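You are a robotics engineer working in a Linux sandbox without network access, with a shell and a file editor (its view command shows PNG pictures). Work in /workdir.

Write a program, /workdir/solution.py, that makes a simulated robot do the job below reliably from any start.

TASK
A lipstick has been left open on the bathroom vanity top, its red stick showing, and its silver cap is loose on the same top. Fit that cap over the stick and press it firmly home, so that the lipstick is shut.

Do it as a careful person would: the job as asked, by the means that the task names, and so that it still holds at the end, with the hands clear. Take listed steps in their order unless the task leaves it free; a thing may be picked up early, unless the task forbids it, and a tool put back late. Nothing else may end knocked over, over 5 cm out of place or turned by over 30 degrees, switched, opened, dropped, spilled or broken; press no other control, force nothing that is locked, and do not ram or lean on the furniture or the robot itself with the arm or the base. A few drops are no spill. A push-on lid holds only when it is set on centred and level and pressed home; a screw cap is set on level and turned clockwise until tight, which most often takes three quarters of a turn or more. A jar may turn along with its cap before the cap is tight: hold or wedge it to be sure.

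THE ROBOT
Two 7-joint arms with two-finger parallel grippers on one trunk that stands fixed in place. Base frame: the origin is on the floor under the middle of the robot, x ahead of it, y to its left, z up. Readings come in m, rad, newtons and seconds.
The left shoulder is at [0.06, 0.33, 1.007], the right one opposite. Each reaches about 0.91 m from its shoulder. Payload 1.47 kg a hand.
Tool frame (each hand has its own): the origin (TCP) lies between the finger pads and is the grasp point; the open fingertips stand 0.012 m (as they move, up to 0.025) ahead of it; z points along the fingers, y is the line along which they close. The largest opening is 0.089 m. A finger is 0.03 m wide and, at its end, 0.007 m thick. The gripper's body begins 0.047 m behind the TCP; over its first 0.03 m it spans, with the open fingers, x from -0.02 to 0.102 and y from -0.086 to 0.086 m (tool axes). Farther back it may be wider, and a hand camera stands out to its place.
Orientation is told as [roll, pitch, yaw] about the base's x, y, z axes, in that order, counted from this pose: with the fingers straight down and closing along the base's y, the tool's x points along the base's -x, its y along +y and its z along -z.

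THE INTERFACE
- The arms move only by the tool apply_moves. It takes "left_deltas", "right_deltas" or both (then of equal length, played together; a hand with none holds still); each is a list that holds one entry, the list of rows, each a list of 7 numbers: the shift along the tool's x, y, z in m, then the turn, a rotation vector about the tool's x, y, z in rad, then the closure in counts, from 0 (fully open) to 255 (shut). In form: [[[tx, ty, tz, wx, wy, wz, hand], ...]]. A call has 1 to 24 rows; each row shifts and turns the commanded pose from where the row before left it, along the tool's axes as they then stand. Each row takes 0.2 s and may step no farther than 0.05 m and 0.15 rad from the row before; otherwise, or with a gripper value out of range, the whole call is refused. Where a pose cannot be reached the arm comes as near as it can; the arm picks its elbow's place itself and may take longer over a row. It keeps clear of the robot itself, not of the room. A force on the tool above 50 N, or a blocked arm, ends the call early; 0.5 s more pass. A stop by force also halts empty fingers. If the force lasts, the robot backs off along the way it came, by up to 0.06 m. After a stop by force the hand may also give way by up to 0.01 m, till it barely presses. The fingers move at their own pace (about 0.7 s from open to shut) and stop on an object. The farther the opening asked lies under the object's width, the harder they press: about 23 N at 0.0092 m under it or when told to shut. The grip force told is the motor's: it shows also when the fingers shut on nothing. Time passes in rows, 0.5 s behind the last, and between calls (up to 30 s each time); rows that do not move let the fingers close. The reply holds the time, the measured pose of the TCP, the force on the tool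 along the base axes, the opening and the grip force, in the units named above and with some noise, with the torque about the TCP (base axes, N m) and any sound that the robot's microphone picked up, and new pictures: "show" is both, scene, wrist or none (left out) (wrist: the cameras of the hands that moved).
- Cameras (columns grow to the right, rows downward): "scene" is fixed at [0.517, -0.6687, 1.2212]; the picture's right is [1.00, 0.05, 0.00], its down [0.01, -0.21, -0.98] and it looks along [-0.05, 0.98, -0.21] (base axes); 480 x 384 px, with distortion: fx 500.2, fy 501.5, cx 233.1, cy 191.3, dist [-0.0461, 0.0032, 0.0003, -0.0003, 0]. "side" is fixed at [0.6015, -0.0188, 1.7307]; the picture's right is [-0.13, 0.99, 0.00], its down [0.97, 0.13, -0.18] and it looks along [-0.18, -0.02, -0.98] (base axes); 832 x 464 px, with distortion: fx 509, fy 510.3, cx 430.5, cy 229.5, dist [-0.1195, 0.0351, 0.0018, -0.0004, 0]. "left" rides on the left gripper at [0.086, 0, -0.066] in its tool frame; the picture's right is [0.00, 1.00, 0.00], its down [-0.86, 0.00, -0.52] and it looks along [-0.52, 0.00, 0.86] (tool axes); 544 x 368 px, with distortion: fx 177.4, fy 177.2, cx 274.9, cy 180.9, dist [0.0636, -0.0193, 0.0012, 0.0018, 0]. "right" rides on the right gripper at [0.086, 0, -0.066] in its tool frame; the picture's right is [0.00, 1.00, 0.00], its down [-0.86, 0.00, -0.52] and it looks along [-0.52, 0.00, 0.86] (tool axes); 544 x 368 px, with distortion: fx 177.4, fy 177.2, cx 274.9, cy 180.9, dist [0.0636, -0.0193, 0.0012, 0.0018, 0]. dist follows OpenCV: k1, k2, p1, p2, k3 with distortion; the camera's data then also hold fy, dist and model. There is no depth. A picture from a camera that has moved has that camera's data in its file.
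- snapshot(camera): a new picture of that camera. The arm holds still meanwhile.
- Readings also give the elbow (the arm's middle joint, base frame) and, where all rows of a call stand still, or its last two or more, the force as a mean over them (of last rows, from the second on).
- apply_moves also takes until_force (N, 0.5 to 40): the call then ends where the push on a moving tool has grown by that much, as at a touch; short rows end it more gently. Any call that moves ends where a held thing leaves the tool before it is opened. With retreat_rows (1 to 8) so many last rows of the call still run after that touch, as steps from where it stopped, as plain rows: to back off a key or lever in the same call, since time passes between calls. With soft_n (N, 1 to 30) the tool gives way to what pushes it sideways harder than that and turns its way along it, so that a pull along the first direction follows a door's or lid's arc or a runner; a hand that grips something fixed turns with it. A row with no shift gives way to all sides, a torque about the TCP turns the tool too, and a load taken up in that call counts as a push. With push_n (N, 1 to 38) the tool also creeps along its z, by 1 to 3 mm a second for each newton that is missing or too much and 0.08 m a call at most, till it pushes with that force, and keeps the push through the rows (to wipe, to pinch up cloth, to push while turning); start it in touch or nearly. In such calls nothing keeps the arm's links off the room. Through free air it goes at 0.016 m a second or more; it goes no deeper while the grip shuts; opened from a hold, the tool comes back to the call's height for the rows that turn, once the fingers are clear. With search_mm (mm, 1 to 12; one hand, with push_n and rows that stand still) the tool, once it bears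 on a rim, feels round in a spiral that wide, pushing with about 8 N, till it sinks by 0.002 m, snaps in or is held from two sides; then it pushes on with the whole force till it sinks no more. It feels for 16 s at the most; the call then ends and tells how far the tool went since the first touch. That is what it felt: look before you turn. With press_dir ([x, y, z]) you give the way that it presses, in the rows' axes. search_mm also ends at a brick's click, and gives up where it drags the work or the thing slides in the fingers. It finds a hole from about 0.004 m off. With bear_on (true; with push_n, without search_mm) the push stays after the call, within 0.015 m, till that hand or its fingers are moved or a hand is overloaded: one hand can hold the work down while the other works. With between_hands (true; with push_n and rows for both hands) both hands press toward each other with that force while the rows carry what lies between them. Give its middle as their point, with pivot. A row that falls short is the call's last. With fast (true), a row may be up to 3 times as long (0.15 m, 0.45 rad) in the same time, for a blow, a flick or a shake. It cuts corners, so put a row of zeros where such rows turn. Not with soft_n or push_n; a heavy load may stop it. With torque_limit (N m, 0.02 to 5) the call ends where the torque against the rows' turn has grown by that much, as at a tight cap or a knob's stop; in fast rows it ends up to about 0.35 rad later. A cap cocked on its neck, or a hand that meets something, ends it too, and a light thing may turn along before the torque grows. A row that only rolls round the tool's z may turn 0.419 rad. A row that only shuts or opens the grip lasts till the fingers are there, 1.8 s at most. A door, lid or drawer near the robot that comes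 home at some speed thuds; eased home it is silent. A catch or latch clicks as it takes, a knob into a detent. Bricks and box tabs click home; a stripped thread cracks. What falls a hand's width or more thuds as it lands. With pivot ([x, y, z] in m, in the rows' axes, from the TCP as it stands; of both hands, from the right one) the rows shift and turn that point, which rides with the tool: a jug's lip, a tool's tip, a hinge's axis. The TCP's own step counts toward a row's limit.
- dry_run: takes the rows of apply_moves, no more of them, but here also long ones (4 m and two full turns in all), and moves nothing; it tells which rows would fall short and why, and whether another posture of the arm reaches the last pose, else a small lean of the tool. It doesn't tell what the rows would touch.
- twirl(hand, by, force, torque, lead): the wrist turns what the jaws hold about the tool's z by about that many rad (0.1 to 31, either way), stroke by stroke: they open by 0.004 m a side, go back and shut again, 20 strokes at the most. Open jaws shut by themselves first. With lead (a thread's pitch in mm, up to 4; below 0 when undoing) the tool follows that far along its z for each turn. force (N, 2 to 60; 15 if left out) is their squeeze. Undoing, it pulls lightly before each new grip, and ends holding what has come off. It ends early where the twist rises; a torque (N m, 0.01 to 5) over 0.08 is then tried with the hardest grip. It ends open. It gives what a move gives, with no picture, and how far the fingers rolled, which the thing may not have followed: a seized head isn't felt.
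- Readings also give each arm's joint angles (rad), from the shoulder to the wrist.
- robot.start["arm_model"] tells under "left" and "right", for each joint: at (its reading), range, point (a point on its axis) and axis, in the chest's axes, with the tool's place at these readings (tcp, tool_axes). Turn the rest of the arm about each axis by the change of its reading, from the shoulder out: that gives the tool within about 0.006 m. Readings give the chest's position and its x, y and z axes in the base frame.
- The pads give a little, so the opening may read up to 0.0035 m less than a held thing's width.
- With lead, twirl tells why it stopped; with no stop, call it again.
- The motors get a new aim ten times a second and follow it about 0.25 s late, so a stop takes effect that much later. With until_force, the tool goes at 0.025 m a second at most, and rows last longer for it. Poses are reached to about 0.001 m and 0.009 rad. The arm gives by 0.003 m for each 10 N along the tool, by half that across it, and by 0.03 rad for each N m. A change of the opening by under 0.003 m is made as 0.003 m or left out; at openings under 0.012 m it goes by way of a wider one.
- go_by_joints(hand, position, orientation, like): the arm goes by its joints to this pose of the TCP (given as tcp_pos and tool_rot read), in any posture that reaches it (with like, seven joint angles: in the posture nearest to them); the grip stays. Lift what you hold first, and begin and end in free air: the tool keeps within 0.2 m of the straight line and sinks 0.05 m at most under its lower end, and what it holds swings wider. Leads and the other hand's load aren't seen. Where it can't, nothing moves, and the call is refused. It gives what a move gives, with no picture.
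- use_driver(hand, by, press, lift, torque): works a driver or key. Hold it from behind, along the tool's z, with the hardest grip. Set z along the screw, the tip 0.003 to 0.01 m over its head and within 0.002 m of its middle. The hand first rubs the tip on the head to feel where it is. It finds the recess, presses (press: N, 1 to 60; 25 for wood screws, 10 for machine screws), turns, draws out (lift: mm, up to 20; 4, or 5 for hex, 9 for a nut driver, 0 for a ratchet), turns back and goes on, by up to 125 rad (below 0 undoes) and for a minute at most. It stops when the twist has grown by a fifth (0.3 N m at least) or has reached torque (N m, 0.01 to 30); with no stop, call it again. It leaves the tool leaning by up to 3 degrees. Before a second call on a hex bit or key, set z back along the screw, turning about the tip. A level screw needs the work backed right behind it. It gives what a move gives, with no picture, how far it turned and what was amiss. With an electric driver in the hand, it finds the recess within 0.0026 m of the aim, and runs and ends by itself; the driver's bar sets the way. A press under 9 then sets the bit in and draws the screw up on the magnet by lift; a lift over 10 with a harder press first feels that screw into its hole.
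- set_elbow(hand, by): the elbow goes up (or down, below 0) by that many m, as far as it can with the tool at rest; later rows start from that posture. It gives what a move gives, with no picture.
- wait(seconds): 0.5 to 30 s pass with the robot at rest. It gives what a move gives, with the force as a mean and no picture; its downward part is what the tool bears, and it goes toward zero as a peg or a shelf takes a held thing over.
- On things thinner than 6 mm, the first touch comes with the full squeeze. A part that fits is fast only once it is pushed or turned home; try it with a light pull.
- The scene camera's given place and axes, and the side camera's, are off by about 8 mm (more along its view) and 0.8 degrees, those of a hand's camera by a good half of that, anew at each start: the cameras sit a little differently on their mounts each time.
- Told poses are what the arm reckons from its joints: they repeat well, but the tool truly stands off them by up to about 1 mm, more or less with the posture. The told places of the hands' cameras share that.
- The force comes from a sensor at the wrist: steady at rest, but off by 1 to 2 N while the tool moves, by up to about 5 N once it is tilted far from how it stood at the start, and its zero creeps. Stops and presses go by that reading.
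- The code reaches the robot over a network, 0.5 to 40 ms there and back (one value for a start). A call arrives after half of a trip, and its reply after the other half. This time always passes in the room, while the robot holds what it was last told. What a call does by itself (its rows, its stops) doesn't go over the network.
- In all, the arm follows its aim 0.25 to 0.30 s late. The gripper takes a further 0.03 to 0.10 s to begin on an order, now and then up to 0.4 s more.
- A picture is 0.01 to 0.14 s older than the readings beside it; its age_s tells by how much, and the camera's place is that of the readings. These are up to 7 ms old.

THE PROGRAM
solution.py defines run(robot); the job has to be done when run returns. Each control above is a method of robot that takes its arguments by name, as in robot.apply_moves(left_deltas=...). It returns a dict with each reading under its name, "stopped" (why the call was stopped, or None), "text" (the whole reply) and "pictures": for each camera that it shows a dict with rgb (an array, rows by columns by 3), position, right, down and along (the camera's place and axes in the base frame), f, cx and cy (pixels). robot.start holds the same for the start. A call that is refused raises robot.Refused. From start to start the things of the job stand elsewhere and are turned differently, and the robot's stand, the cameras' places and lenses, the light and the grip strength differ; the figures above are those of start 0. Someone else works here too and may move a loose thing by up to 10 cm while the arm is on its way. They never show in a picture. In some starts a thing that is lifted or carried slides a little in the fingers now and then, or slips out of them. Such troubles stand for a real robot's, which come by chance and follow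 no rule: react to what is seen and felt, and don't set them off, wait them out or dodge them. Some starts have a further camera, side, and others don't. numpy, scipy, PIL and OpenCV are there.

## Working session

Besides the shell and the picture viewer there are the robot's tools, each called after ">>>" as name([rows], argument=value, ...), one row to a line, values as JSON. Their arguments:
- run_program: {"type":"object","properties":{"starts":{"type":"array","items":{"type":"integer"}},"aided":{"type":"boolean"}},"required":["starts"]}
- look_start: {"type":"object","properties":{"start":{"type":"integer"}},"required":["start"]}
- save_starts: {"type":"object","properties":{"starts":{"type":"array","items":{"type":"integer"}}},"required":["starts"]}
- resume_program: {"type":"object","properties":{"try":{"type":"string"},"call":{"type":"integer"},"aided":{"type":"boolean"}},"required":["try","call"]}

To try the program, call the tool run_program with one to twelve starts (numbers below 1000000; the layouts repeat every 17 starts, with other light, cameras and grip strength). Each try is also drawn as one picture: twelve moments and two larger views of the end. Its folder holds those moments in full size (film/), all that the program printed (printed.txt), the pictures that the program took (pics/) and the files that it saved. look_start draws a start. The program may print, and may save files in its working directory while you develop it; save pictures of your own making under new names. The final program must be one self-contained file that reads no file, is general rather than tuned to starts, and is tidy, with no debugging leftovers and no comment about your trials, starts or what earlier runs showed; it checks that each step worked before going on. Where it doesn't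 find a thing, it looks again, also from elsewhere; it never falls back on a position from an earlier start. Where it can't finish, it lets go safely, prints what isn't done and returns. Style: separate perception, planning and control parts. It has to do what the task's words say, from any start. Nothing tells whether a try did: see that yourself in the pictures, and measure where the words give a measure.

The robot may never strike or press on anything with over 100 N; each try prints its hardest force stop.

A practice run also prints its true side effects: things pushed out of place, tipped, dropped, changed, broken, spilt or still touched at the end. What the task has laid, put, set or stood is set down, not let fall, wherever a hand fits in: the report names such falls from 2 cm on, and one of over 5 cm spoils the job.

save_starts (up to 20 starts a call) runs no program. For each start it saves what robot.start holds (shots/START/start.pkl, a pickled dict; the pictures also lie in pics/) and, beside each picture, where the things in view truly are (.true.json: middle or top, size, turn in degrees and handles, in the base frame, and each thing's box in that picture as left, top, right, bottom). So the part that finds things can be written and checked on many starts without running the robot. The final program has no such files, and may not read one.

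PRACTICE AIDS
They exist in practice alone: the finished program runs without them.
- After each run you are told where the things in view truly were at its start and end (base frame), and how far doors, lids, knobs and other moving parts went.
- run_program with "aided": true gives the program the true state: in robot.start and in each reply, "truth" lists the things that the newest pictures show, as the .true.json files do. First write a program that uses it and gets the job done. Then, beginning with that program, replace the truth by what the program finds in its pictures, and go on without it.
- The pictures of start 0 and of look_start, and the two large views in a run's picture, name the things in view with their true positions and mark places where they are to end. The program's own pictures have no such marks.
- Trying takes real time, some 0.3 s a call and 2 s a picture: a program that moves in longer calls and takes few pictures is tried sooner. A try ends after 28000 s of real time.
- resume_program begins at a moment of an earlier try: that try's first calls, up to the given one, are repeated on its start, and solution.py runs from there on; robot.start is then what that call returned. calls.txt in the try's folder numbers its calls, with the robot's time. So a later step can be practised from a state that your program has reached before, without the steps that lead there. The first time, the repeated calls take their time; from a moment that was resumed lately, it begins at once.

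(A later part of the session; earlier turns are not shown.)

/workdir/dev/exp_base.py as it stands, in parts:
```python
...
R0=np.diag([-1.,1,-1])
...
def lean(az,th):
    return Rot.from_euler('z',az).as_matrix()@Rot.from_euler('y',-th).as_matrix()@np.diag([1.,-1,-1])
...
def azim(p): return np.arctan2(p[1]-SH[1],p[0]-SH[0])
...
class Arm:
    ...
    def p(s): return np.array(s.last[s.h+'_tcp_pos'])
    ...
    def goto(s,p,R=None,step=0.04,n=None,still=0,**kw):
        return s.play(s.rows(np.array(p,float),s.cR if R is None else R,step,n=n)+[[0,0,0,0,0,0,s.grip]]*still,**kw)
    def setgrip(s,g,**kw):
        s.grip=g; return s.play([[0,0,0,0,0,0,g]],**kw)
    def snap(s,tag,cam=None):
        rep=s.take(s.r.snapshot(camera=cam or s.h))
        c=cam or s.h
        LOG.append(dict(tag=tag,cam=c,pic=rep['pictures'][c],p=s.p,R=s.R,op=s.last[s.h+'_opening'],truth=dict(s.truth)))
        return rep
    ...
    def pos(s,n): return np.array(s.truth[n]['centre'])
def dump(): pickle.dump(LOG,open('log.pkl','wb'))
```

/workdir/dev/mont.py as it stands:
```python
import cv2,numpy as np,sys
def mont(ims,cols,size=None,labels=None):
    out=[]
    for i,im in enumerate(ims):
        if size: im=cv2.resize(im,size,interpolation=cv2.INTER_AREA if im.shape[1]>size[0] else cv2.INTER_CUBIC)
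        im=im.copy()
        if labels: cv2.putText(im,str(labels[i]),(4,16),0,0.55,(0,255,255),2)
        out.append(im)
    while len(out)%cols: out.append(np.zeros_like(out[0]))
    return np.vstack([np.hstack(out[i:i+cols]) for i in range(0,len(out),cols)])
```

View /workdir/view/a.png

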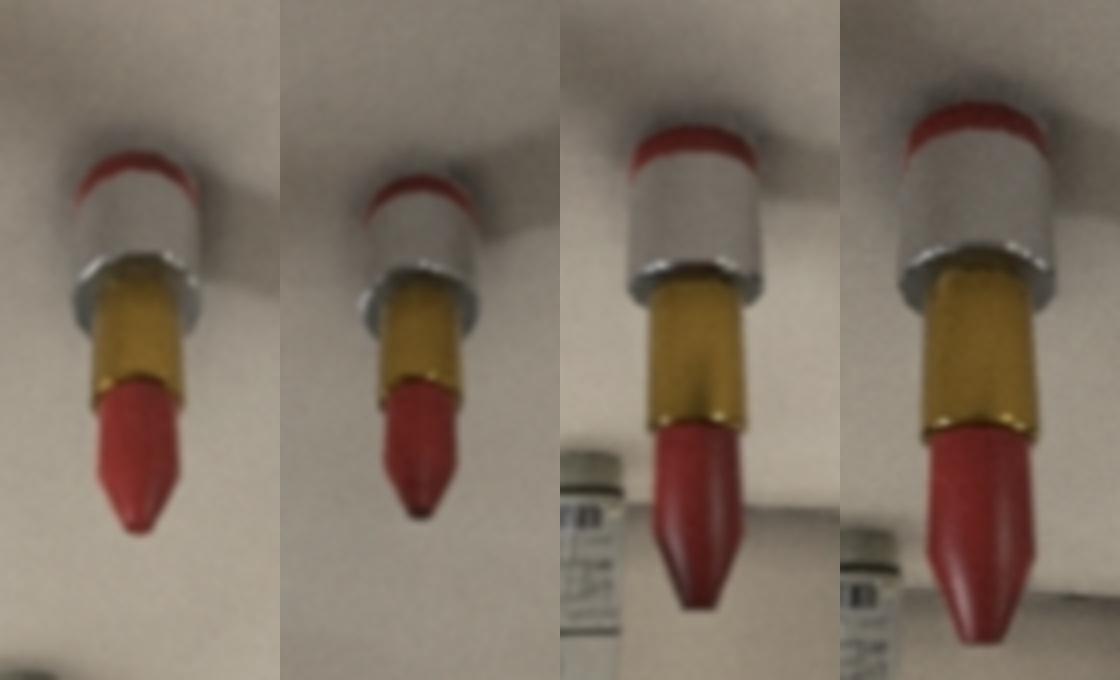

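```bash
cd /workdir/dev; cat > dims.py <<'E'
import pickle,cv2,numpy as np,glob
from scipy.optimize import least_squares
from scipy.spatial.transform import Rotation as Rot
from scipy.ndimage import map_coordinates
from mont import *
np.set_printoptions(precision=3,suppress=True,linewidth=200)
L=pickle.load(open('../runs/005_start5/log.pkl','rb'))
V=[l for l in L if l['tag'][:3] in('sid','cal')]
def cam(p,m):
    A=np.column_stack([p['right'],p['down'],p['along']]); return A@Rot.from_rotvec(m[:3]).as_matrix(),p['position']+A@m[3:6]
def proj(p,m,X):
    A,o=cam(p,m); c=(X-o)@A; x,y=c[...,0]/c[...,2],c[...,1]/c[...,2]; r=x*x+y*y; k1,k2,p1,p2,k3=p['dist']; k=1+k1*r+k2*r*r
    return np.stack([p['cx']+p['f']*(1+m[6])*(x*k+2*p1*x*y+p2*(r+2*x*x)),p['cy']+p['fy']*(1+m[6])*(y*k+p1*(r+2*y*y)+2*p2*x*y)],-1)
names='rs z1 z2 z3 rt rg zg rb zr'.split()
q=np.r_[np.zeros(7),0.613,0.077,0.86, np.array([5.8,45.4,58,66,2,7,26,10.5,4])*1e-3]
def parts(q):
    rs,z1,z2,z3,rt,rg,zg,rb,zr=q[10:]
    return {'stick':[(z1,rs),(z2,rs),(z3,rt)],'sleeve':[(zg,rg),(z1,rg)],'ring':[(0,rb),(zr,rb)]}
ph=np.linspace(0,2*np.pi,72,endpoint=False)
def pts(q,name): return np.concatenate([np.c_[r*np.cos(ph),r*np.sin(ph),np.full(72,z)] for z,r in parts(q)[name]])+q[7:10]
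for v in V:
    im=v['pic']['rgb'].astype(np.float32); u=proj(v['pic'],q,q[7:10]+[0,0,.03]).astype(int)
    im=im/np.median(im[max(0,u[1]-50):u[1]+50,u[0]-50:u[0]+50].reshape(-1,3),0)
    R,G,B=cv2.split(im); v['ch']={'stick':(R-G)-0.35*(G-B),'sleeve':G-B}; v['ch']['ring']=v['ch']['stick']
    m=(cv2.GaussianBlur(v['ch']['stick'],(0,0),1)>0.25).astype(np.uint8); n,lab,st,ce=cv2.connectedComponentsWithStats(m)
    pu=proj(v['pic'],q,q[7:10]+[0,0,.054]); v['c']=ce[1+np.argmin(np.linalg.norm(ce[1:]-pu,axis=1))]
q0=q.copy()
def r0(x):
    qq=q.copy(); qq[:10]=x; return np.r_[np.concatenate([proj(v['pic'],qq,qq[7:10]+[0,0,.054])-v['c'] for v in V]),x[:3]/0.01,x[3:6]/0.005,x[6]/1e-4]
q[:10]=least_squares(r0,q[:10],x_scale=1e-3).x
for it in range(6):
    obs=[]
    for v in V:
        for name in ('stick','sleeve','ring'):
            P=proj(v['pic'],q,pts(q,name)); h=cv2.convexHull(P.astype(np.float32),returnPoints=False)[:,0]; c=P[h].mean(0)
            seg=np.linalg.norm(P[np.roll(h,-1)]-P[h],axis=1); s=np.r_[0,np.cumsum(seg)]
            hs=cv2.convexHull(proj(v['pic'],q,pts(q,'stick')).astype(np.float32))
            for t in np.arange(0.01,s[-1],1.5):
                i=np.searchsorted(s,t)-1; a,b=h[i],h[(i+1)%len(h)]; w=(t-s[i])/seg[i]; p=P[a]*(1-w)+P[b]*w
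                n=(P[b]-P[a])[::-1]*[1,-1]/seg[i]; n*=np.sign(n@(p-c))
                if name=='sleeve' and (cv2.pointPolygonTest(hs,tuple(map(float,p)),True)>-0.5 or (a>=72 and b>=72)): continue
                if name=='ring' and (a>=72 or b>=72): continue
                ts=np.arange(-3,3.01,.25); pr=map_coordinates(cv2.GaussianBlur(v['ch'][name],(0,0),0.6),[p[1]+ts*n[1],p[0]+ts*n[0]],order=3) if 0 else None
                if 'sm'+name not in v: v['sm'+name]=cv2.GaussianBlur(v['ch'][name],(0,0),0.7)
                pr=map_coordinates(v['sm'+name],[p[1]+ts*n[1],p[0]+ts*n[0]],order=1); d=pr[:-4]-pr[4:]; k=np.argmax(d)
                if 0<k<len(d)-1 and d[k]>0.04:
                    ww=np.clip(d-0.6*d[k],0,None); obs.append((v,name,a,b,w,n,p+n*(ww@ts[2:-2]/ww.sum())))
    def res(x):
        C={(id(v),n):proj(v['pic'],x,pts(x,n)) for v in V for n in ('stick','sleeve','ring')}
        return np.r_[[(C[id(v),nm][a]*(1-w)+C[id(v),nm][b]*w-e)@n for v,nm,a,b,w,n,e in obs],x[:3]/0.05,x[3:6]/0.03,x[6]/0.02,(x[10:]-q0[10:])/0.003,(x[17]-0.0105)/1e-5,(x[13]-0.066)/1e-4]
    s=least_squares(res,q,x_scale=1e-3,loss='soft_l1',f_scale=0.4); q=s.x
print('rms',np.sqrt(np.mean(s.fun[:len(obs)]**2)),len(obs),'mount',q[:7]*1000,'pos',q[7:10]*1000,dict(zip(names,(q[10:]*1000).round(2).tolist())))
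for v in V:
    i=[k for k,o in enumerate(obs) if o[0] is v]; N=np.array([obs[k][5] for k in i]); print(v['tag'],np.linalg.lstsq(np.c_[N,np.ones(len(N))],s.fun[i],rcond=None)[0])
E
python3 dims.py
```

```text
rms 0.40467995443857974 1107 mount [ -2.259   5.738  -2.21   -0.757  -1.042   0.77  -13.869] pos [613.383  76.521 862.132] {'rs': 5.41, 'z1': 42.79, 'z2': 54.93, 'z3': 62.55, 'rt': 1.83, 'rg': 6.35, 'zg': 23.5, 'rb': 10.5, 'zr': 4.0}
side0 [-0.165  0.353  0.07 ]
side1 [ 0.206  0.146 -0.017]
side2 [-0.162  0.04   0.124]
side3 [ 0.289  0.1   -0.089]
side4 [-0.263 -0.372 -0.199]
side5 [-0.011 -0.019 -0.047]
cal0 [ 0.071 -0.115  0.177]
cal1 [-0.129 -0.421  0.1  ]
cal2 [ 0.113 -0.054  0.348]
cal3 [-0.011  0.159  0.319]
cal4 [0.473 0.122 0.176]
cal5 [-0.198 -0.178  0.124]
```

```bash
cd /workdir/dev; sed -e 's|(x\[17\]-0.0105)/1e-5,(x\[13\]-0.066)/1e-4\]|(x[13]-0.066)/1e-6]|' dims.py > dims2.py; python3 dims2.py;  sed -i -e 's|x\[6\]/0.02|x[6]/1e-5|' dims2.py; python3 dims2.py | head -1
```

```text
rms 0.5176725733430132 1073 mount [ -1.099   5.541  -2.214  -0.722  -0.883   0.54  -12.204] pos [613.4    76.54  858.915] {'rs': 5.42, 'z1': 46.07, 'z2': 58.18, 'z3': 66.0, 'rt': 1.74, 'rg': 6.36, 'zg': 26.75, 'rb': 8.44, 'zr': 4.0}
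side0 [-0.171  0.177  0.096]
side1 [ 0.203  0.441 -0.067]
side2 [-0.169  0.154  0.083]
side3 [ 0.282 -0.186 -0.007]
side4 [-0.271 -0.576 -0.183]
side5 [-0.007  0.025 -0.097]
cal0 [ 0.051 -0.157  0.17 ]
cal1 [-0.157 -0.397  0.103]
cal2 [ 0.121 -0.039  0.351]
cal3 [-0.001  0.138  0.309]
cal4 [0.457 0.098 0.184]
cal5 [-0.193 -0.134  0.138]
rms 0.5499415563487605 1087 mount [-1.636  5.384 -2.342 -0.707 -1.01  -0.928 -0.   ] pos [613.412  76.552 859.218] {'rs': 5.44, 'z1': 45.76, 'z2': 57.9, 'z3': 66.0, 'rt': 1.56, 'rg': 6.38, 'zg': 26.37, 'rb': 8.72, 'zr': 4.0}
```

```bash
cd /workdir; cat dev/exp_base.py - > solution.py <<'E'
def run(robot):
    l=Arm(robot,'left'); l.goto([0.27,0.27,1.2])
    a=Arm(robot); Z=0.86; th=np.radians(30); G=0.040; snap=a.snap
    C=lambda:a.pos('lipstick cap'); Lp=lambda:a.pos('lipstick')
    rng=np.random.default_rng(int(abs(a.p[2])*1e4))
    U=lambda az:np.array([np.cos(az),np.sin(az),0])
    def view(tag,P,daz,t,back,side,h):
        az=azim(P)+daz
        a.goto(np.array([P[0],P[1],Z+h])-back*U(az)+side*U(az+np.pi/2),lean(az,np.radians(t)),still=2); snap(tag)
        if 'reach' in a.last['text']: print('short',tag)
    def survey(tag):
        a.goto([0.53,-0.12,1.10],lean(0.2,np.radians(20)),still=2); snap(tag+'A')
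        a.goto([0.57,0.02,1.10],lean(0.7,np.radians(20)),still=2); snap(tag+'B')
    try:
        l0,c0=Lp(),C()
        a.grip=245
        a.goto([0.48,-0.15,1.12],Rot.from_euler('z',-1.2).as_matrix()@R0)
        survey('survey')
        for k,v in enumerate([(0,30,.04,0,.11),(-.45,30,.04,-.03,.11),(.75,32,.03,0,.11),(0,50,.02,0,.105),(0,15,.06,0,.11),(0,30,.11,0,.105)]): view(f'cal{k}',Lp(),*v)
        a.grip=135
        view('capA',C(),0,30,.05,0,.11); view('capB',C(),0,30,0.0,0,.105)
        cap=C(); R=lean(azim(cap),th)
        a.goto([cap[0],cap[1],Z+G+0.035],R,still=2); snap('low')
        a.goto([cap[0],cap[1],Z+G],R,still=2); snap('at')
        a.setgrip(255); snap('grip')
        a.goto([cap[0],cap[1],Z+G+0.08],R,still=2); snap('lift')
        for k,b in enumerate((0.04,0.02,0)): view(f'hover{k}',Lp(),0,30,b,0,G+0.076)
        print('moved',(Lp()-l0)[:2],(cap-c0)[:2],'tilt',a.truth['lipstick cap']['tilt'],'op',a.last['right_opening'])
        if a.last['right_opening']>0.01:
            P=c0+[rng.uniform(-0.01,0.06),rng.uniform(-0.04,0.0),0]
            a.goto([P[0],P[1],Z+G+0.08]); a.goto([P[0],P[1],Z+0.05],lean(azim(P)+rng.uniform(-.3,1.2),np.radians(-12 if rng.random()<.5 else 58)),still=1)
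            a.setgrip(100); a.goto(a.cp+[0,0,0.08])
        a.grip=245; survey('lying')
        view('lyA',C(),0,30,.05,0,.11); view('lyB',C(),0,30,0.02,-0.05,.11); view('lyC',C(),0,30,.12,0,.10); view('lyD',C(),0,5,0.0,0,.09)
    finally: dump()
E
```

```text
(no output)
```

>>> run_program(starts=[7,8,9,10,11,12,13,14,15,16], aided=true)

```text
start 7: the program ran to its end; ended at 52 s after 52 calls; force stops 0; side effects: lipstick red/cap tipped; picture: runs/006_start7/film.png
truly, at the start (base frame, m): lipstick middle [0.729, 0.04, 0.893], turned -179.0 degrees; vanity light switch middle [0.706, 0.283, 1.196], turned to -0.0 degrees (shut 0.0, open 44.0); lipstick cap middle [0.58, -0.04, 0.883], turned -90.0 degrees; exhaust fan switch middle [0.754, 0.283, 1.196], turned to -0.0 degrees (shut 0.0, open 44.0)
truly, at the end (base frame, m): lipstick middle [0.729, 0.04, 0.893], turned -179.0 degrees; lipstick cap middle [0.603, -0.054, 0.871], turned -26.0 degrees; left tip-out tray middle [0.473, -0.223, 0.717], turned to -0.0 degrees (shut 0.0, open 40.0); left vanity drawer middle [0.626, 0.146, 0.706], slid to 0.0 (shut 0.0, open 0.328); hand soap bottle middle [0.932, 0.025, 0.934], turned 145.0 degrees; hand soap bottle pump middle [0.938, 0.033, 1.039], slid to -0.0 (shut 0.0, open 0.008); vanity light switch middle [0.706, 0.283, 1.196], turned to -0.0 degrees (shut 0.0, open 44.0); exhaust fan switch middle [0.754, 0.283, 1.196], turned to -0.0 degrees (shut 0.0, open 44.0); basin stopper middle [0.707, -0.425, 0.726], slid to 0.0 (shut 0.0, open 0.015)
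truly, parts that move: vanity light switch turns from 0 (shut) to 44 (open) degrees: -0 at the start, -0 to -0 on the way, -0 at the end; exhaust fan switch turns from 0 (shut) to 44 (open) degrees: -0 at the start, -0 to -0 on the way, -0 at the end; left tip-out tray turns from 0 (shut) to 40 (open) degrees: -0 at the start, -0 to -0 on the way, -0 at the end; hand soap bottle pump slides from 0 (shut) to 8 (open) mm: -0 at the start, -0 to -0 on the way, -0 at the end; left vanity drawer slides from 0 (shut) to 328 (open) mm: 0 at the start, 0 to 0 on the way, 0 at the end; basin stopper slides from 0 (shut) to 15 (open) mm: 0 at the start, 0 to 0 on the way, 0 at the end
moved [0. 0.] [0. 0.] tilt 0 op 0.0208

start 8: the program ran to its end; ended at 51 s after 52 calls; force stops 0; side effects: lipstick red/cap tipped; picture: runs/006_start8/film.png
truly, at the start (base frame, m): lipstick middle [0.671, 0.048, 0.893], turned 61.0 degrees; lipstick cap middle [0.53, 0.01, 0.883], turned -90.0 degrees; vanity light switch middle [0.656, 0.333, 1.196], turned to -0.0 degrees (shut 0.0, open 44.0); exhaust fan switch middle [0.704, 0.333, 1.196], turned to -0.0 degrees (shut 0.0, open 44.0); left tip-out tray middle [0.423, -0.173, 0.717], turned to -0.0 degrees (shut 0.0, open 40.0)
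truly, at the end (base frame, m): lipstick middle [0.671, 0.048, 0.893], turned 61.0 degrees; lipstick cap middle [0.577, 0.001, 0.871], turned -68.0 degrees; left vanity drawer middle [0.576, 0.196, 0.706], slid to 0.0 (shut 0.0, open 0.328); hand soap bottle middle [0.882, 0.065, 0.934], turned 145.0 degrees; left tip-out tray middle [0.423, -0.173, 0.717], turned to -0.0 degrees (shut 0.0, open 40.0); vanity light switch middle [0.656, 0.333, 1.196], turned to -0.0 degrees (shut 0.0, open 44.0); exhaust fan switch middle [0.704, 0.333, 1.196], turned to -0.0 degrees (shut 0.0, open 44.0); basin stopper middle [0.657, -0.375, 0.726], slid to 0.0 (shut 0.0, open 0.015)
truly, parts that move: vanity light switch turns from 0 (shut) to 44 (open) degrees: -0 at the start, -0 to -0 on the way, -0 at the end; exhaust fan switch turns from 0 (shut) to 44 (open) degrees: -0 at the start, -0 to -0 on the way, -0 at the end; left tip-out tray turns from 0 (shut) to 40 (open) degrees: -0 at the start, -0 to -0 on the way, -0 at the end; faucet lever turns from 0 (shut) to 25 (open) degrees: -0 at the start, -0 to -0 on the way, -0 at the end; left vanity drawer slides from 0 (shut) to 328 (open) mm: 0 at the start, 0 to 0 on the way, 0 at the end; basin stopper slides from 0 (shut) to 15 (open) mm: 0 at the start, 0 to 0 on the way, 0 at the end
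moved [0. 0.] [0. 0.] tilt 0 op 0.0205

start 9: the program ran to its end; ended at 50 s after 52 calls; force stops 0; side effects: lipstick red/cap tipped; picture: runs/006_start9/film.png
truly, at the start (base frame, m): lipstick middle [0.698, 0.043, 0.893], turned -65.0 degrees; lipstick cap middle [0.58, -0.04, 0.883], turned -90.0 degrees; vanity light switch middle [0.706, 0.283, 1.196], turned to -0.0 degrees (shut 0.0, open 44.0); exhaust fan switch middle [0.754, 0.283, 1.196], turned to -0.0 degrees (shut 0.0, open 44.0); left tip-out tray middle [0.473, -0.222, 0.717], turned to -0.0 degrees (shut 0.0, open 40.0)
truly, at the end (base frame, m): lipstick middle [0.698, 0.043, 0.893], turned -65.0 degrees; lipstick cap middle [0.615, -0.113, 0.871], turned -72.0 degrees; left tip-out tray middle [0.473, -0.222, 0.717], turned to -0.0 degrees (shut 0.0, open 40.0); hand soap bottle middle [0.932, 0.013, 0.934], turned 145.0 degrees; left vanity drawer middle [0.626, 0.147, 0.706], slid to 0.0 (shut 0.0, open 0.328); hand soap bottle pump middle [0.938, 0.021, 1.039], slid to -0.0 (shut 0.0, open 0.008); basin stopper middle [0.707, -0.425, 0.726], slid to 0.0 (shut 0.0, open 0.015); vanity light switch middle [0.706, 0.283, 1.196], turned to -0.0 degrees (shut 0.0, open 44.0)
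truly, parts that move: vanity light switch turns from 0 (shut) to 44 (open) degrees: -0 at the start, -0 to -0 on the way, -0 at the end; exhaust fan switch turns from 0 (shut) to 44 (open) degrees: -0 at the start, -0 to -0 on the way, -0 at the end; left tip-out tray turns from 0 (shut) to 40 (open) degrees: -0 at the start, -0 to -0 on the way, -0 at the end; hand soap bottle pump slides from 0 (shut) to 8 (open) mm: -0 at the start, -0 to -0 on the way, -0 at the end; left vanity drawer slides from 0 (shut) to 328 (open) mm: 0 at the start, 0 to 0 on the way, 0 at the end; basin stopper slides from 0 (shut) to 15 (open) mm: 0 at the start, 0 to 0 on the way, 0 at the end; faucet lever turns from 0 (shut) to 25 (open) degrees: -0 at the start, -0 to -0 on the way, -0 at the end; faucet temperature collar turns from -45 (shut) to 45 (open) degrees: 0 at the start, 0 to 0 on the way, 0 at the end
moved [0. 0.] [0. 0.] tilt 0 op 0.0208

start 10: the program ran to its end; ended at 48 s after 52 calls; force stops 0; side effects: lipstick red/cap tipped; picture: runs/006_start10/film.png
truly, at the start (base frame, m): lipstick middle [0.637, 0.057, 0.893], turned 101.0 degrees; vanity light switch middle [0.706, 0.283, 1.196], turned to -0.0 degrees (shut 0.0, open 44.0); lipstick cap middle [0.58, -0.04, 0.883], turned -90.0 degrees; exhaust fan switch middle [0.754, 0.283, 1.196], turned to -0.0 degrees (shut 0.0, open 44.0)
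truly, at the end (base frame, m): lipstick middle [0.637, 0.057, 0.893], turned 101.0 degrees; lipstick cap middle [0.594, -0.084, 0.871], turned -60.0 degrees; left tip-out tray middle [0.473, -0.223, 0.717], turned to -0.0 degrees (shut 0.0, open 40.0); left vanity drawer middle [0.626, 0.146, 0.706], slid to 0.0 (shut 0.0, open 0.328); hand soap bottle middle [0.932, 0.03, 0.934], turned 145.0 degrees; basin stopper middle [0.707, -0.425, 0.726], slid to 0.0 (shut 0.0, open 0.015); vanity light switch middle [0.706, 0.283, 1.196], turned to -0.0 degrees (shut 0.0, open 44.0)
truly, parts that move: vanity light switch turns from 0 (shut) to 44 (open) degrees: -0 at the start, -0 to -0 on the way, -0 at the end; exhaust fan switch turns from 0 (shut) to 44 (open) degrees: -0 at the start, -0 to -0 on the way, -0 at the end; left tip-out tray turns from 0 (shut) to 40 (open) degrees: -0 at the start, -0 to -0 on the way, -0 at the end; left vanity drawer slides from 0 (shut) to 328 (open) mm: 0 at the start, 0 to 0 on the way, 0 at the end; basin stopper slides from 0 (shut) to 15 (open) mm: 0 at the start, 0 to 0 on the way, 0 at the end; faucet lever turns from 0 (shut) to 25 (open) degrees: -0 at the start, -0 to -0 on the way, -0 at the end
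moved [0. 0.] [0. 0.] tilt 1 op 0.0207

start 11: the program ran to its end; ended at 52 s after 52 calls; force stops 0; side effects: lipstick red/cap tipped; picture: runs/006_start11/film.png
truly, at the start (base frame, m): lipstick middle [0.533, 0.053, 0.893], turned 17.0 degrees; lipstick cap middle [0.58, 0.01, 0.883], turned -90.0 degrees
truly, at the end (base frame, m): lipstick middle [0.533, 0.053, 0.893], turned 17.0 degrees; lipstick cap middle [0.586, -0.006, 0.871], turned -10.0 degrees; left tip-out tray middle [0.473, -0.173, 0.717], turned to -0.0 degrees (shut 0.0, open 40.0); hand soap bottle middle [0.867, 0.122, 0.934], turned 145.0 degrees; left vanity drawer middle [0.626, 0.196, 0.706], slid to 0.0 (shut 0.0, open 0.328); hand soap bottle pump middle [0.873, 0.13, 1.039], slid to -0.0 (shut 0.0, open 0.008); basin stopper middle [0.707, -0.375, 0.726], slid to 0.0 (shut 0.0, open 0.015)
truly, parts that move: left tip-out tray turns from 0 (shut) to 40 (open) degrees: -0 at the start, -0 to -0 on the way, -0 at the end; hand soap bottle pump slides from 0 (shut) to 8 (open) mm: -0 at the start, -0 to -0 on the way, -0 at the end; left vanity drawer slides from 0 (shut) to 328 (open) mm: 0 at the start, 0 to 0 on the way, 0 at the end; basin stopper slides from 0 (shut) to 15 (open) mm: 0 at the start, 0 to 0 on the way, 0 at the end
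moved [0. 0.] [0. 0.] tilt 0 op 0.0207

start 12: the program ran to its end; ended at 53 s after 52 calls; force stops 0; side effects: lipstick red/cap tipped; picture: runs/006_start12/film.png
truly, at the start (base frame, m): lipstick middle [0.698, 0.138, 0.893], turned -117.0 degrees; vanity light switch middle [0.656, 0.333, 1.196], turned to -0.0 degrees (shut 0.0, open 44.0); lipstick cap middle [0.53, 0.01, 0.883], turned -90.0 degrees; exhaust fan switch middle [0.704, 0.333, 1.196], turned to -0.0 degrees (shut 0.0, open 44.0)
truly, at the end (base frame, m): lipstick middle [0.698, 0.138, 0.893], turned -117.0 degrees; lipstick cap middle [0.524, -0.029, 0.871], turned 2.0 degrees; left tip-out tray middle [0.423, -0.173, 0.717], turned to -0.0 degrees (shut 0.0, open 40.0); left vanity drawer middle [0.576, 0.196, 0.706], slid to 0.0 (shut 0.0, open 0.328); vanity light switch middle [0.656, 0.333, 1.196], turned to -0.0 degrees (shut 0.0, open 44.0); hand soap bottle middle [0.882, 0.169, 0.934], turned 145.0 degrees; hand soap bottle pump middle [0.888, 0.177, 1.039], slid to -0.0 (shut 0.0, open 0.008); basin stopper middle [0.657, -0.375, 0.726], slid to 0.0 (shut 0.0, open 0.015); exhaust fan switch middle [0.704, 0.333, 1.196], turned to -0.0 degrees (shut 0.0, open 44.0)
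truly, parts that move: vanity light switch turns from 0 (shut) to 44 (open) degrees: -0 at the start, -0 to -0 on the way, -0 at the end; exhaust fan switch turns from 0 (shut) to 44 (open) degrees: -0 at the start, -0 to -0 on the way, -0 at the end; left tip-out tray turns from 0 (shut) to 40 (open) degrees: -0 at the start, -0 to -0 on the way, -0 at the end; faucet lever turns from 0 (shut) to 25 (open) degrees: -0 at the start, -0 to -0 on the way, -0 at the end; hand soap bottle pump slides from 0 (shut) to 8 (open) mm: -0 at the start, -0 to -0 on the way, -0 at the end; left vanity drawer slides from 0 (shut) to 328 (open) mm: 0 at the start, 0 to 0 on the way, 0 at the end; basin stopper slides from 0 (shut) to 15 (open) mm: 0 at the start, 0 to 0 on the way, 0 at the end
moved [0. 0.] [0. 0.] tilt 0 op 0.0204

start 13: the program ran to its end; ended at 50 s after 52 calls; force stops 0; side effects: lipstick red/cap tipped; picture: runs/006_start13/film.png
truly, at the start (base frame, m): lipstick middle [0.69, 0.064, 0.893], turned -111.0 degrees; lipstick cap middle [0.58, -0.04, 0.883], turned -90.0 degrees; vanity light switch middle [0.706, 0.283, 1.196], turned to -0.0 degrees (shut 0.0, open 44.0); exhaust fan switch middle [0.754, 0.283, 1.196], turned to -0.0 degrees (shut 0.0, open 44.0); left tip-out tray middle [0.473, -0.223, 0.717], turned to -0.0 degrees (shut 0.0, open 40.0)
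truly, at the end (base frame, m): lipstick middle [0.69, 0.064, 0.893], turned -111.0 degrees; lipstick cap middle [0.587, -0.067, 0.871], turned -81.0 degrees; left tip-out tray middle [0.473, -0.223, 0.717], turned to -0.0 degrees (shut 0.0, open 40.0); left vanity drawer middle [0.626, 0.146, 0.706], slid to 0.0 (shut 0.0, open 0.328); hand soap bottle middle [0.969, 0.072, 0.934], turned 145.0 degrees; vanity light switch middle [0.706, 0.283, 1.196], turned to -0.0 degrees (shut 0.0, open 44.0); basin stopper middle [0.707, -0.425, 0.726], slid to 0.0 (shut 0.0, open 0.015)
truly, parts that move: vanity light switch turns from 0 (shut) to 44 (open) degrees: -0 at the start, -0 to -0 on the way, -0 at the end; exhaust fan switch turns from 0 (shut) to 44 (open) degrees: -0 at the start, -0 to -0 on the way, -0 at the end; left tip-out tray turns from 0 (shut) to 40 (open) degrees: -0 at the start, -0 to -0 on the way, -0 at the end; left vanity drawer slides from 0 (shut) to 328 (open) mm: 0 at the start, 0 to 0 on the way, 0 at the end; basin stopper slides from 0 (shut) to 15 (open) mm: 0 at the start, 0 to 0 on the way, 0 at the end
moved [0. 0.] [0. 0.] tilt 0 op 0.0207

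start 14: the program ran to its end; ended at 52 s after 52 calls; force stops 0; side effects: lipstick red/cap tipped; picture: runs/006_start14/film.png
truly, at the start (base frame, m): lipstick middle [0.561, 0.149, 0.893], turned 120.0 degrees; lipstick cap middle [0.58, 0.01, 0.883], turned -90.0 degrees
truly, at the end (base frame, m): lipstick middle [0.561, 0.149, 0.893], turned 120.0 degrees; lipstick cap middle [0.575, -0.021, 0.871], turned -54.0 degrees; left tip-out tray middle [0.473, -0.172, 0.717], turned to -0.0 degrees (shut 0.0, open 40.0); hand soap bottle middle [0.87, 0.122, 0.934], turned 145.0 degrees; left vanity drawer middle [0.626, 0.197, 0.706], slid to 0.0 (shut 0.0, open 0.328); hand soap bottle pump middle [0.876, 0.13, 1.039], slid to -0.0 (shut 0.0, open 0.008); basin stopper middle [0.707, -0.375, 0.726], slid to 0.0 (shut 0.0, open 0.015)
truly, parts that move: left tip-out tray turns from 0 (shut) to 40 (open) degrees: -0 at the start, -0 to -0 on the way, -0 at the end; hand soap bottle pump slides from 0 (shut) to 8 (open) mm: -0 at the start, -0 to -0 on the way, -0 at the end; left vanity drawer slides from 0 (shut) to 328 (open) mm: 0 at the start, 0 to 0 on the way, 0 at the end; basin stopper slides from 0 (shut) to 15 (open) mm: 0 at the start, 0 to 0 on the way, 0 at the end
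moved [0. 0.] [0. 0.] tilt 0 op 0.0208

start 15: the program ran to its end; ended at 53 s after 52 calls; force stops 0; side effects: lipstick red/cap tipped; picture: runs/006_start15/film.png
truly, at the start (base frame, m): lipstick middle [0.561, 0.021, 0.893], turned 146.0 degrees; lipstick cap middle [0.58, -0.04, 0.883], turned -90.0 degrees; vanity light switch middle [0.706, 0.283, 1.196], turned to -0.0 degrees (shut 0.0, open 44.0); left tip-out tray middle [0.473, -0.223, 0.717], turned to -0.0 degrees (shut 0.0, open 40.0); exhaust fan switch middle [0.754, 0.283, 1.196], turned to -0.0 degrees (shut 0.0, open 44.0)
truly, at the end (base frame, m): lipstick middle [0.561, 0.021, 0.893], turned 146.0 degrees; lipstick cap middle [0.594, -0.087, 0.871], turned -34.0 degrees; left tip-out tray middle [0.473, -0.223, 0.717], turned to -0.0 degrees (shut 0.0, open 40.0); hand soap bottle middle [0.876, 0.072, 0.934], turned 145.0 degrees; left vanity drawer middle [0.626, 0.146, 0.706], slid to 0.0 (shut 0.0, open 0.328); hand soap bottle pump middle [0.882, 0.08, 1.039], slid to -0.0 (shut 0.0, open 0.008); basin stopper middle [0.707, -0.425, 0.726], slid to 0.0 (shut 0.0, open 0.015); vanity light switch middle [0.706, 0.283, 1.196], turned to -0.0 degrees (shut 0.0, open 44.0)
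truly, parts that move: vanity light switch turns from 0 (shut) to 44 (open) degrees: -0 at the start, -0 to -0 on the way, -0 at the end; left tip-out tray turns from 0 (shut) to 40 (open) degrees: -0 at the start, -0 to -0 on the way, -0 at the end; exhaust fan switch turns from 0 (shut) to 44 (open) degrees: -0 at the start, -0 to -0 on the way, -0 at the end; hand soap bottle pump slides from 0 (shut) to 8 (open) mm: -0 at the start, -0 to -0 on the way, -0 at the end; left vanity drawer slides from 0 (shut) to 328 (open) mm: 0 at the start, 0 to 0 on the way, 0 at the end; basin stopper slides from 0 (shut) to 15 (open) mm: 0 at the start, 0 to 0 on the way, 0 at the end; faucet lever turns from 0 (shut) to 25 (open) degrees: -0 at the start, -0 to -0 on the way, -0 at the end
moved [0. 0.] [0. 0.] tilt 0 op 0.0208

start 16: the program ran to its end; ended at 50 s after 52 calls; force stops 0; side effects: lipstick red/cap tipped; picture: runs/006_start16/film.png
truly, at the start (base frame, m): lipstick middle [0.668, 0.068, 0.893], turned -93.0 degrees; lipstick cap middle [0.58, -0.09, 0.883], turned -90.0 degrees; vanity light switch middle [0.706, 0.233, 1.196], turned to -0.0 degrees (shut 0.0, open 44.0); exhaust fan switch middle [0.754, 0.233, 1.196], turned to -0.0 degrees (shut 0.0, open 44.0); left tip-out tray middle [0.473, -0.273, 0.717], turned to -0.0 degrees (shut 0.0, open 40.0)
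truly, at the end (base frame, m): lipstick middle [0.668, 0.068, 0.893], turned -93.0 degrees; lipstick cap middle [0.589, -0.124, 0.871], turned -42.0 degrees; left tip-out tray middle [0.473, -0.273, 0.717], turned to -0.0 degrees (shut 0.0, open 40.0); left vanity drawer middle [0.626, 0.096, 0.706], slid to 0.0 (shut 0.0, open 0.328); hand soap bottle middle [0.898, 0.022, 0.934], turned 145.0 degrees; hand soap bottle pump middle [0.904, 0.03, 1.039], slid to -0.0 (shut 0.0, open 0.008); basin stopper middle [0.707, -0.475, 0.726], slid to 0.0 (shut 0.0, open 0.015); vanity light switch middle [0.706, 0.233, 1.196], turned to -0.0 degrees (shut 0.0, open 44.0)
truly, parts that move: vanity light switch turns from 0 (shut) to 44 (open) degrees: -0 at the start, -0 to -0 on the way, -0 at the end; exhaust fan switch turns from 0 (shut) to 44 (open) degrees: -0 at the start, -0 to -0 on the way, -0 at the end; left tip-out tray turns from 0 (shut) to 40 (open) degrees: -0 at the start, -0 to -0 on the way, -0 at the end; hand soap bottle pump slides from 0 (shut) to 8 (open) mm: -0 at the start, -0 to -0 on the way, -0 at the end; left vanity drawer slides from 0 (shut) to 328 (open) mm: 0 at the start, 0 to 0 on the way, 0 at the end; basin stopper slides from 0 (shut) to 15 (open) mm: 0 at the start, 0 to 0 on the way, 0 at the end
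moved [0. 0.] [0. 0.] tilt 0 op 0.0209
```

```bash
cd /workdir; ls runs dev; cd dev; cat > crop2.py <<'E'
import pickle,cv2,numpy as np,sys,glob
from mont import *
def proj(p,X):
    R=np.array([p['right'],p['down'],p['along']]); c=R@(X-p['position']); x,y=c[:2]/c[2]; r=x*x+y*y; k=1+p['dist'][0]*r+p['dist'][1]*r*r
    return p['cx']+p['f']*x*k,p['cy']+p['fy']*y*k
ims=[];lab=[]
tags=sys.argv[2].split(',')
for d in sys.argv[1].split(','):
    L=pickle.load(open(glob.glob(f'../runs/{d}')[0]+'/log.pkl','rb'))
    for l in L:
        if l['tag'] in tags:
            u,v=proj(l['pic'],np.array(l['truth'][sys.argv[3]]['centre']))
            ims.append(cv2.resize(cv2.getRectSubPix(l['pic']['rgb'][:,:,::-1].copy(),(76,76),(u,v)),None,fx=2,fy=2,interpolation=cv2.INTER_CUBIC)); lab.append(d[-2:]+l['tag'])
cv2.imwrite('../view/a.png',mont(ims,10,None,lab))
E
python3 crop2.py $(for i in 7 8 9 10 11 12 13 14 15 16; do echo -n 006_start$i,; done | sed 's/,$//') surveyA,lyingA,lyA,lyC,lyD "lipstick cap"
```

```text
dev:
crop.py
crop2.py
crop3.py
dims.py
dims2.py
exp_base.py
geo.py
mont.py

runs:
002_start0
003_start0
004_start1
004_start2
004_start3
004_start4
004_start5
004_start6
005_start5
006_start10
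006_start11
006_start12
006_start13
006_start14
006_start15
006_start16
006_start7
006_start8
006_start9
```

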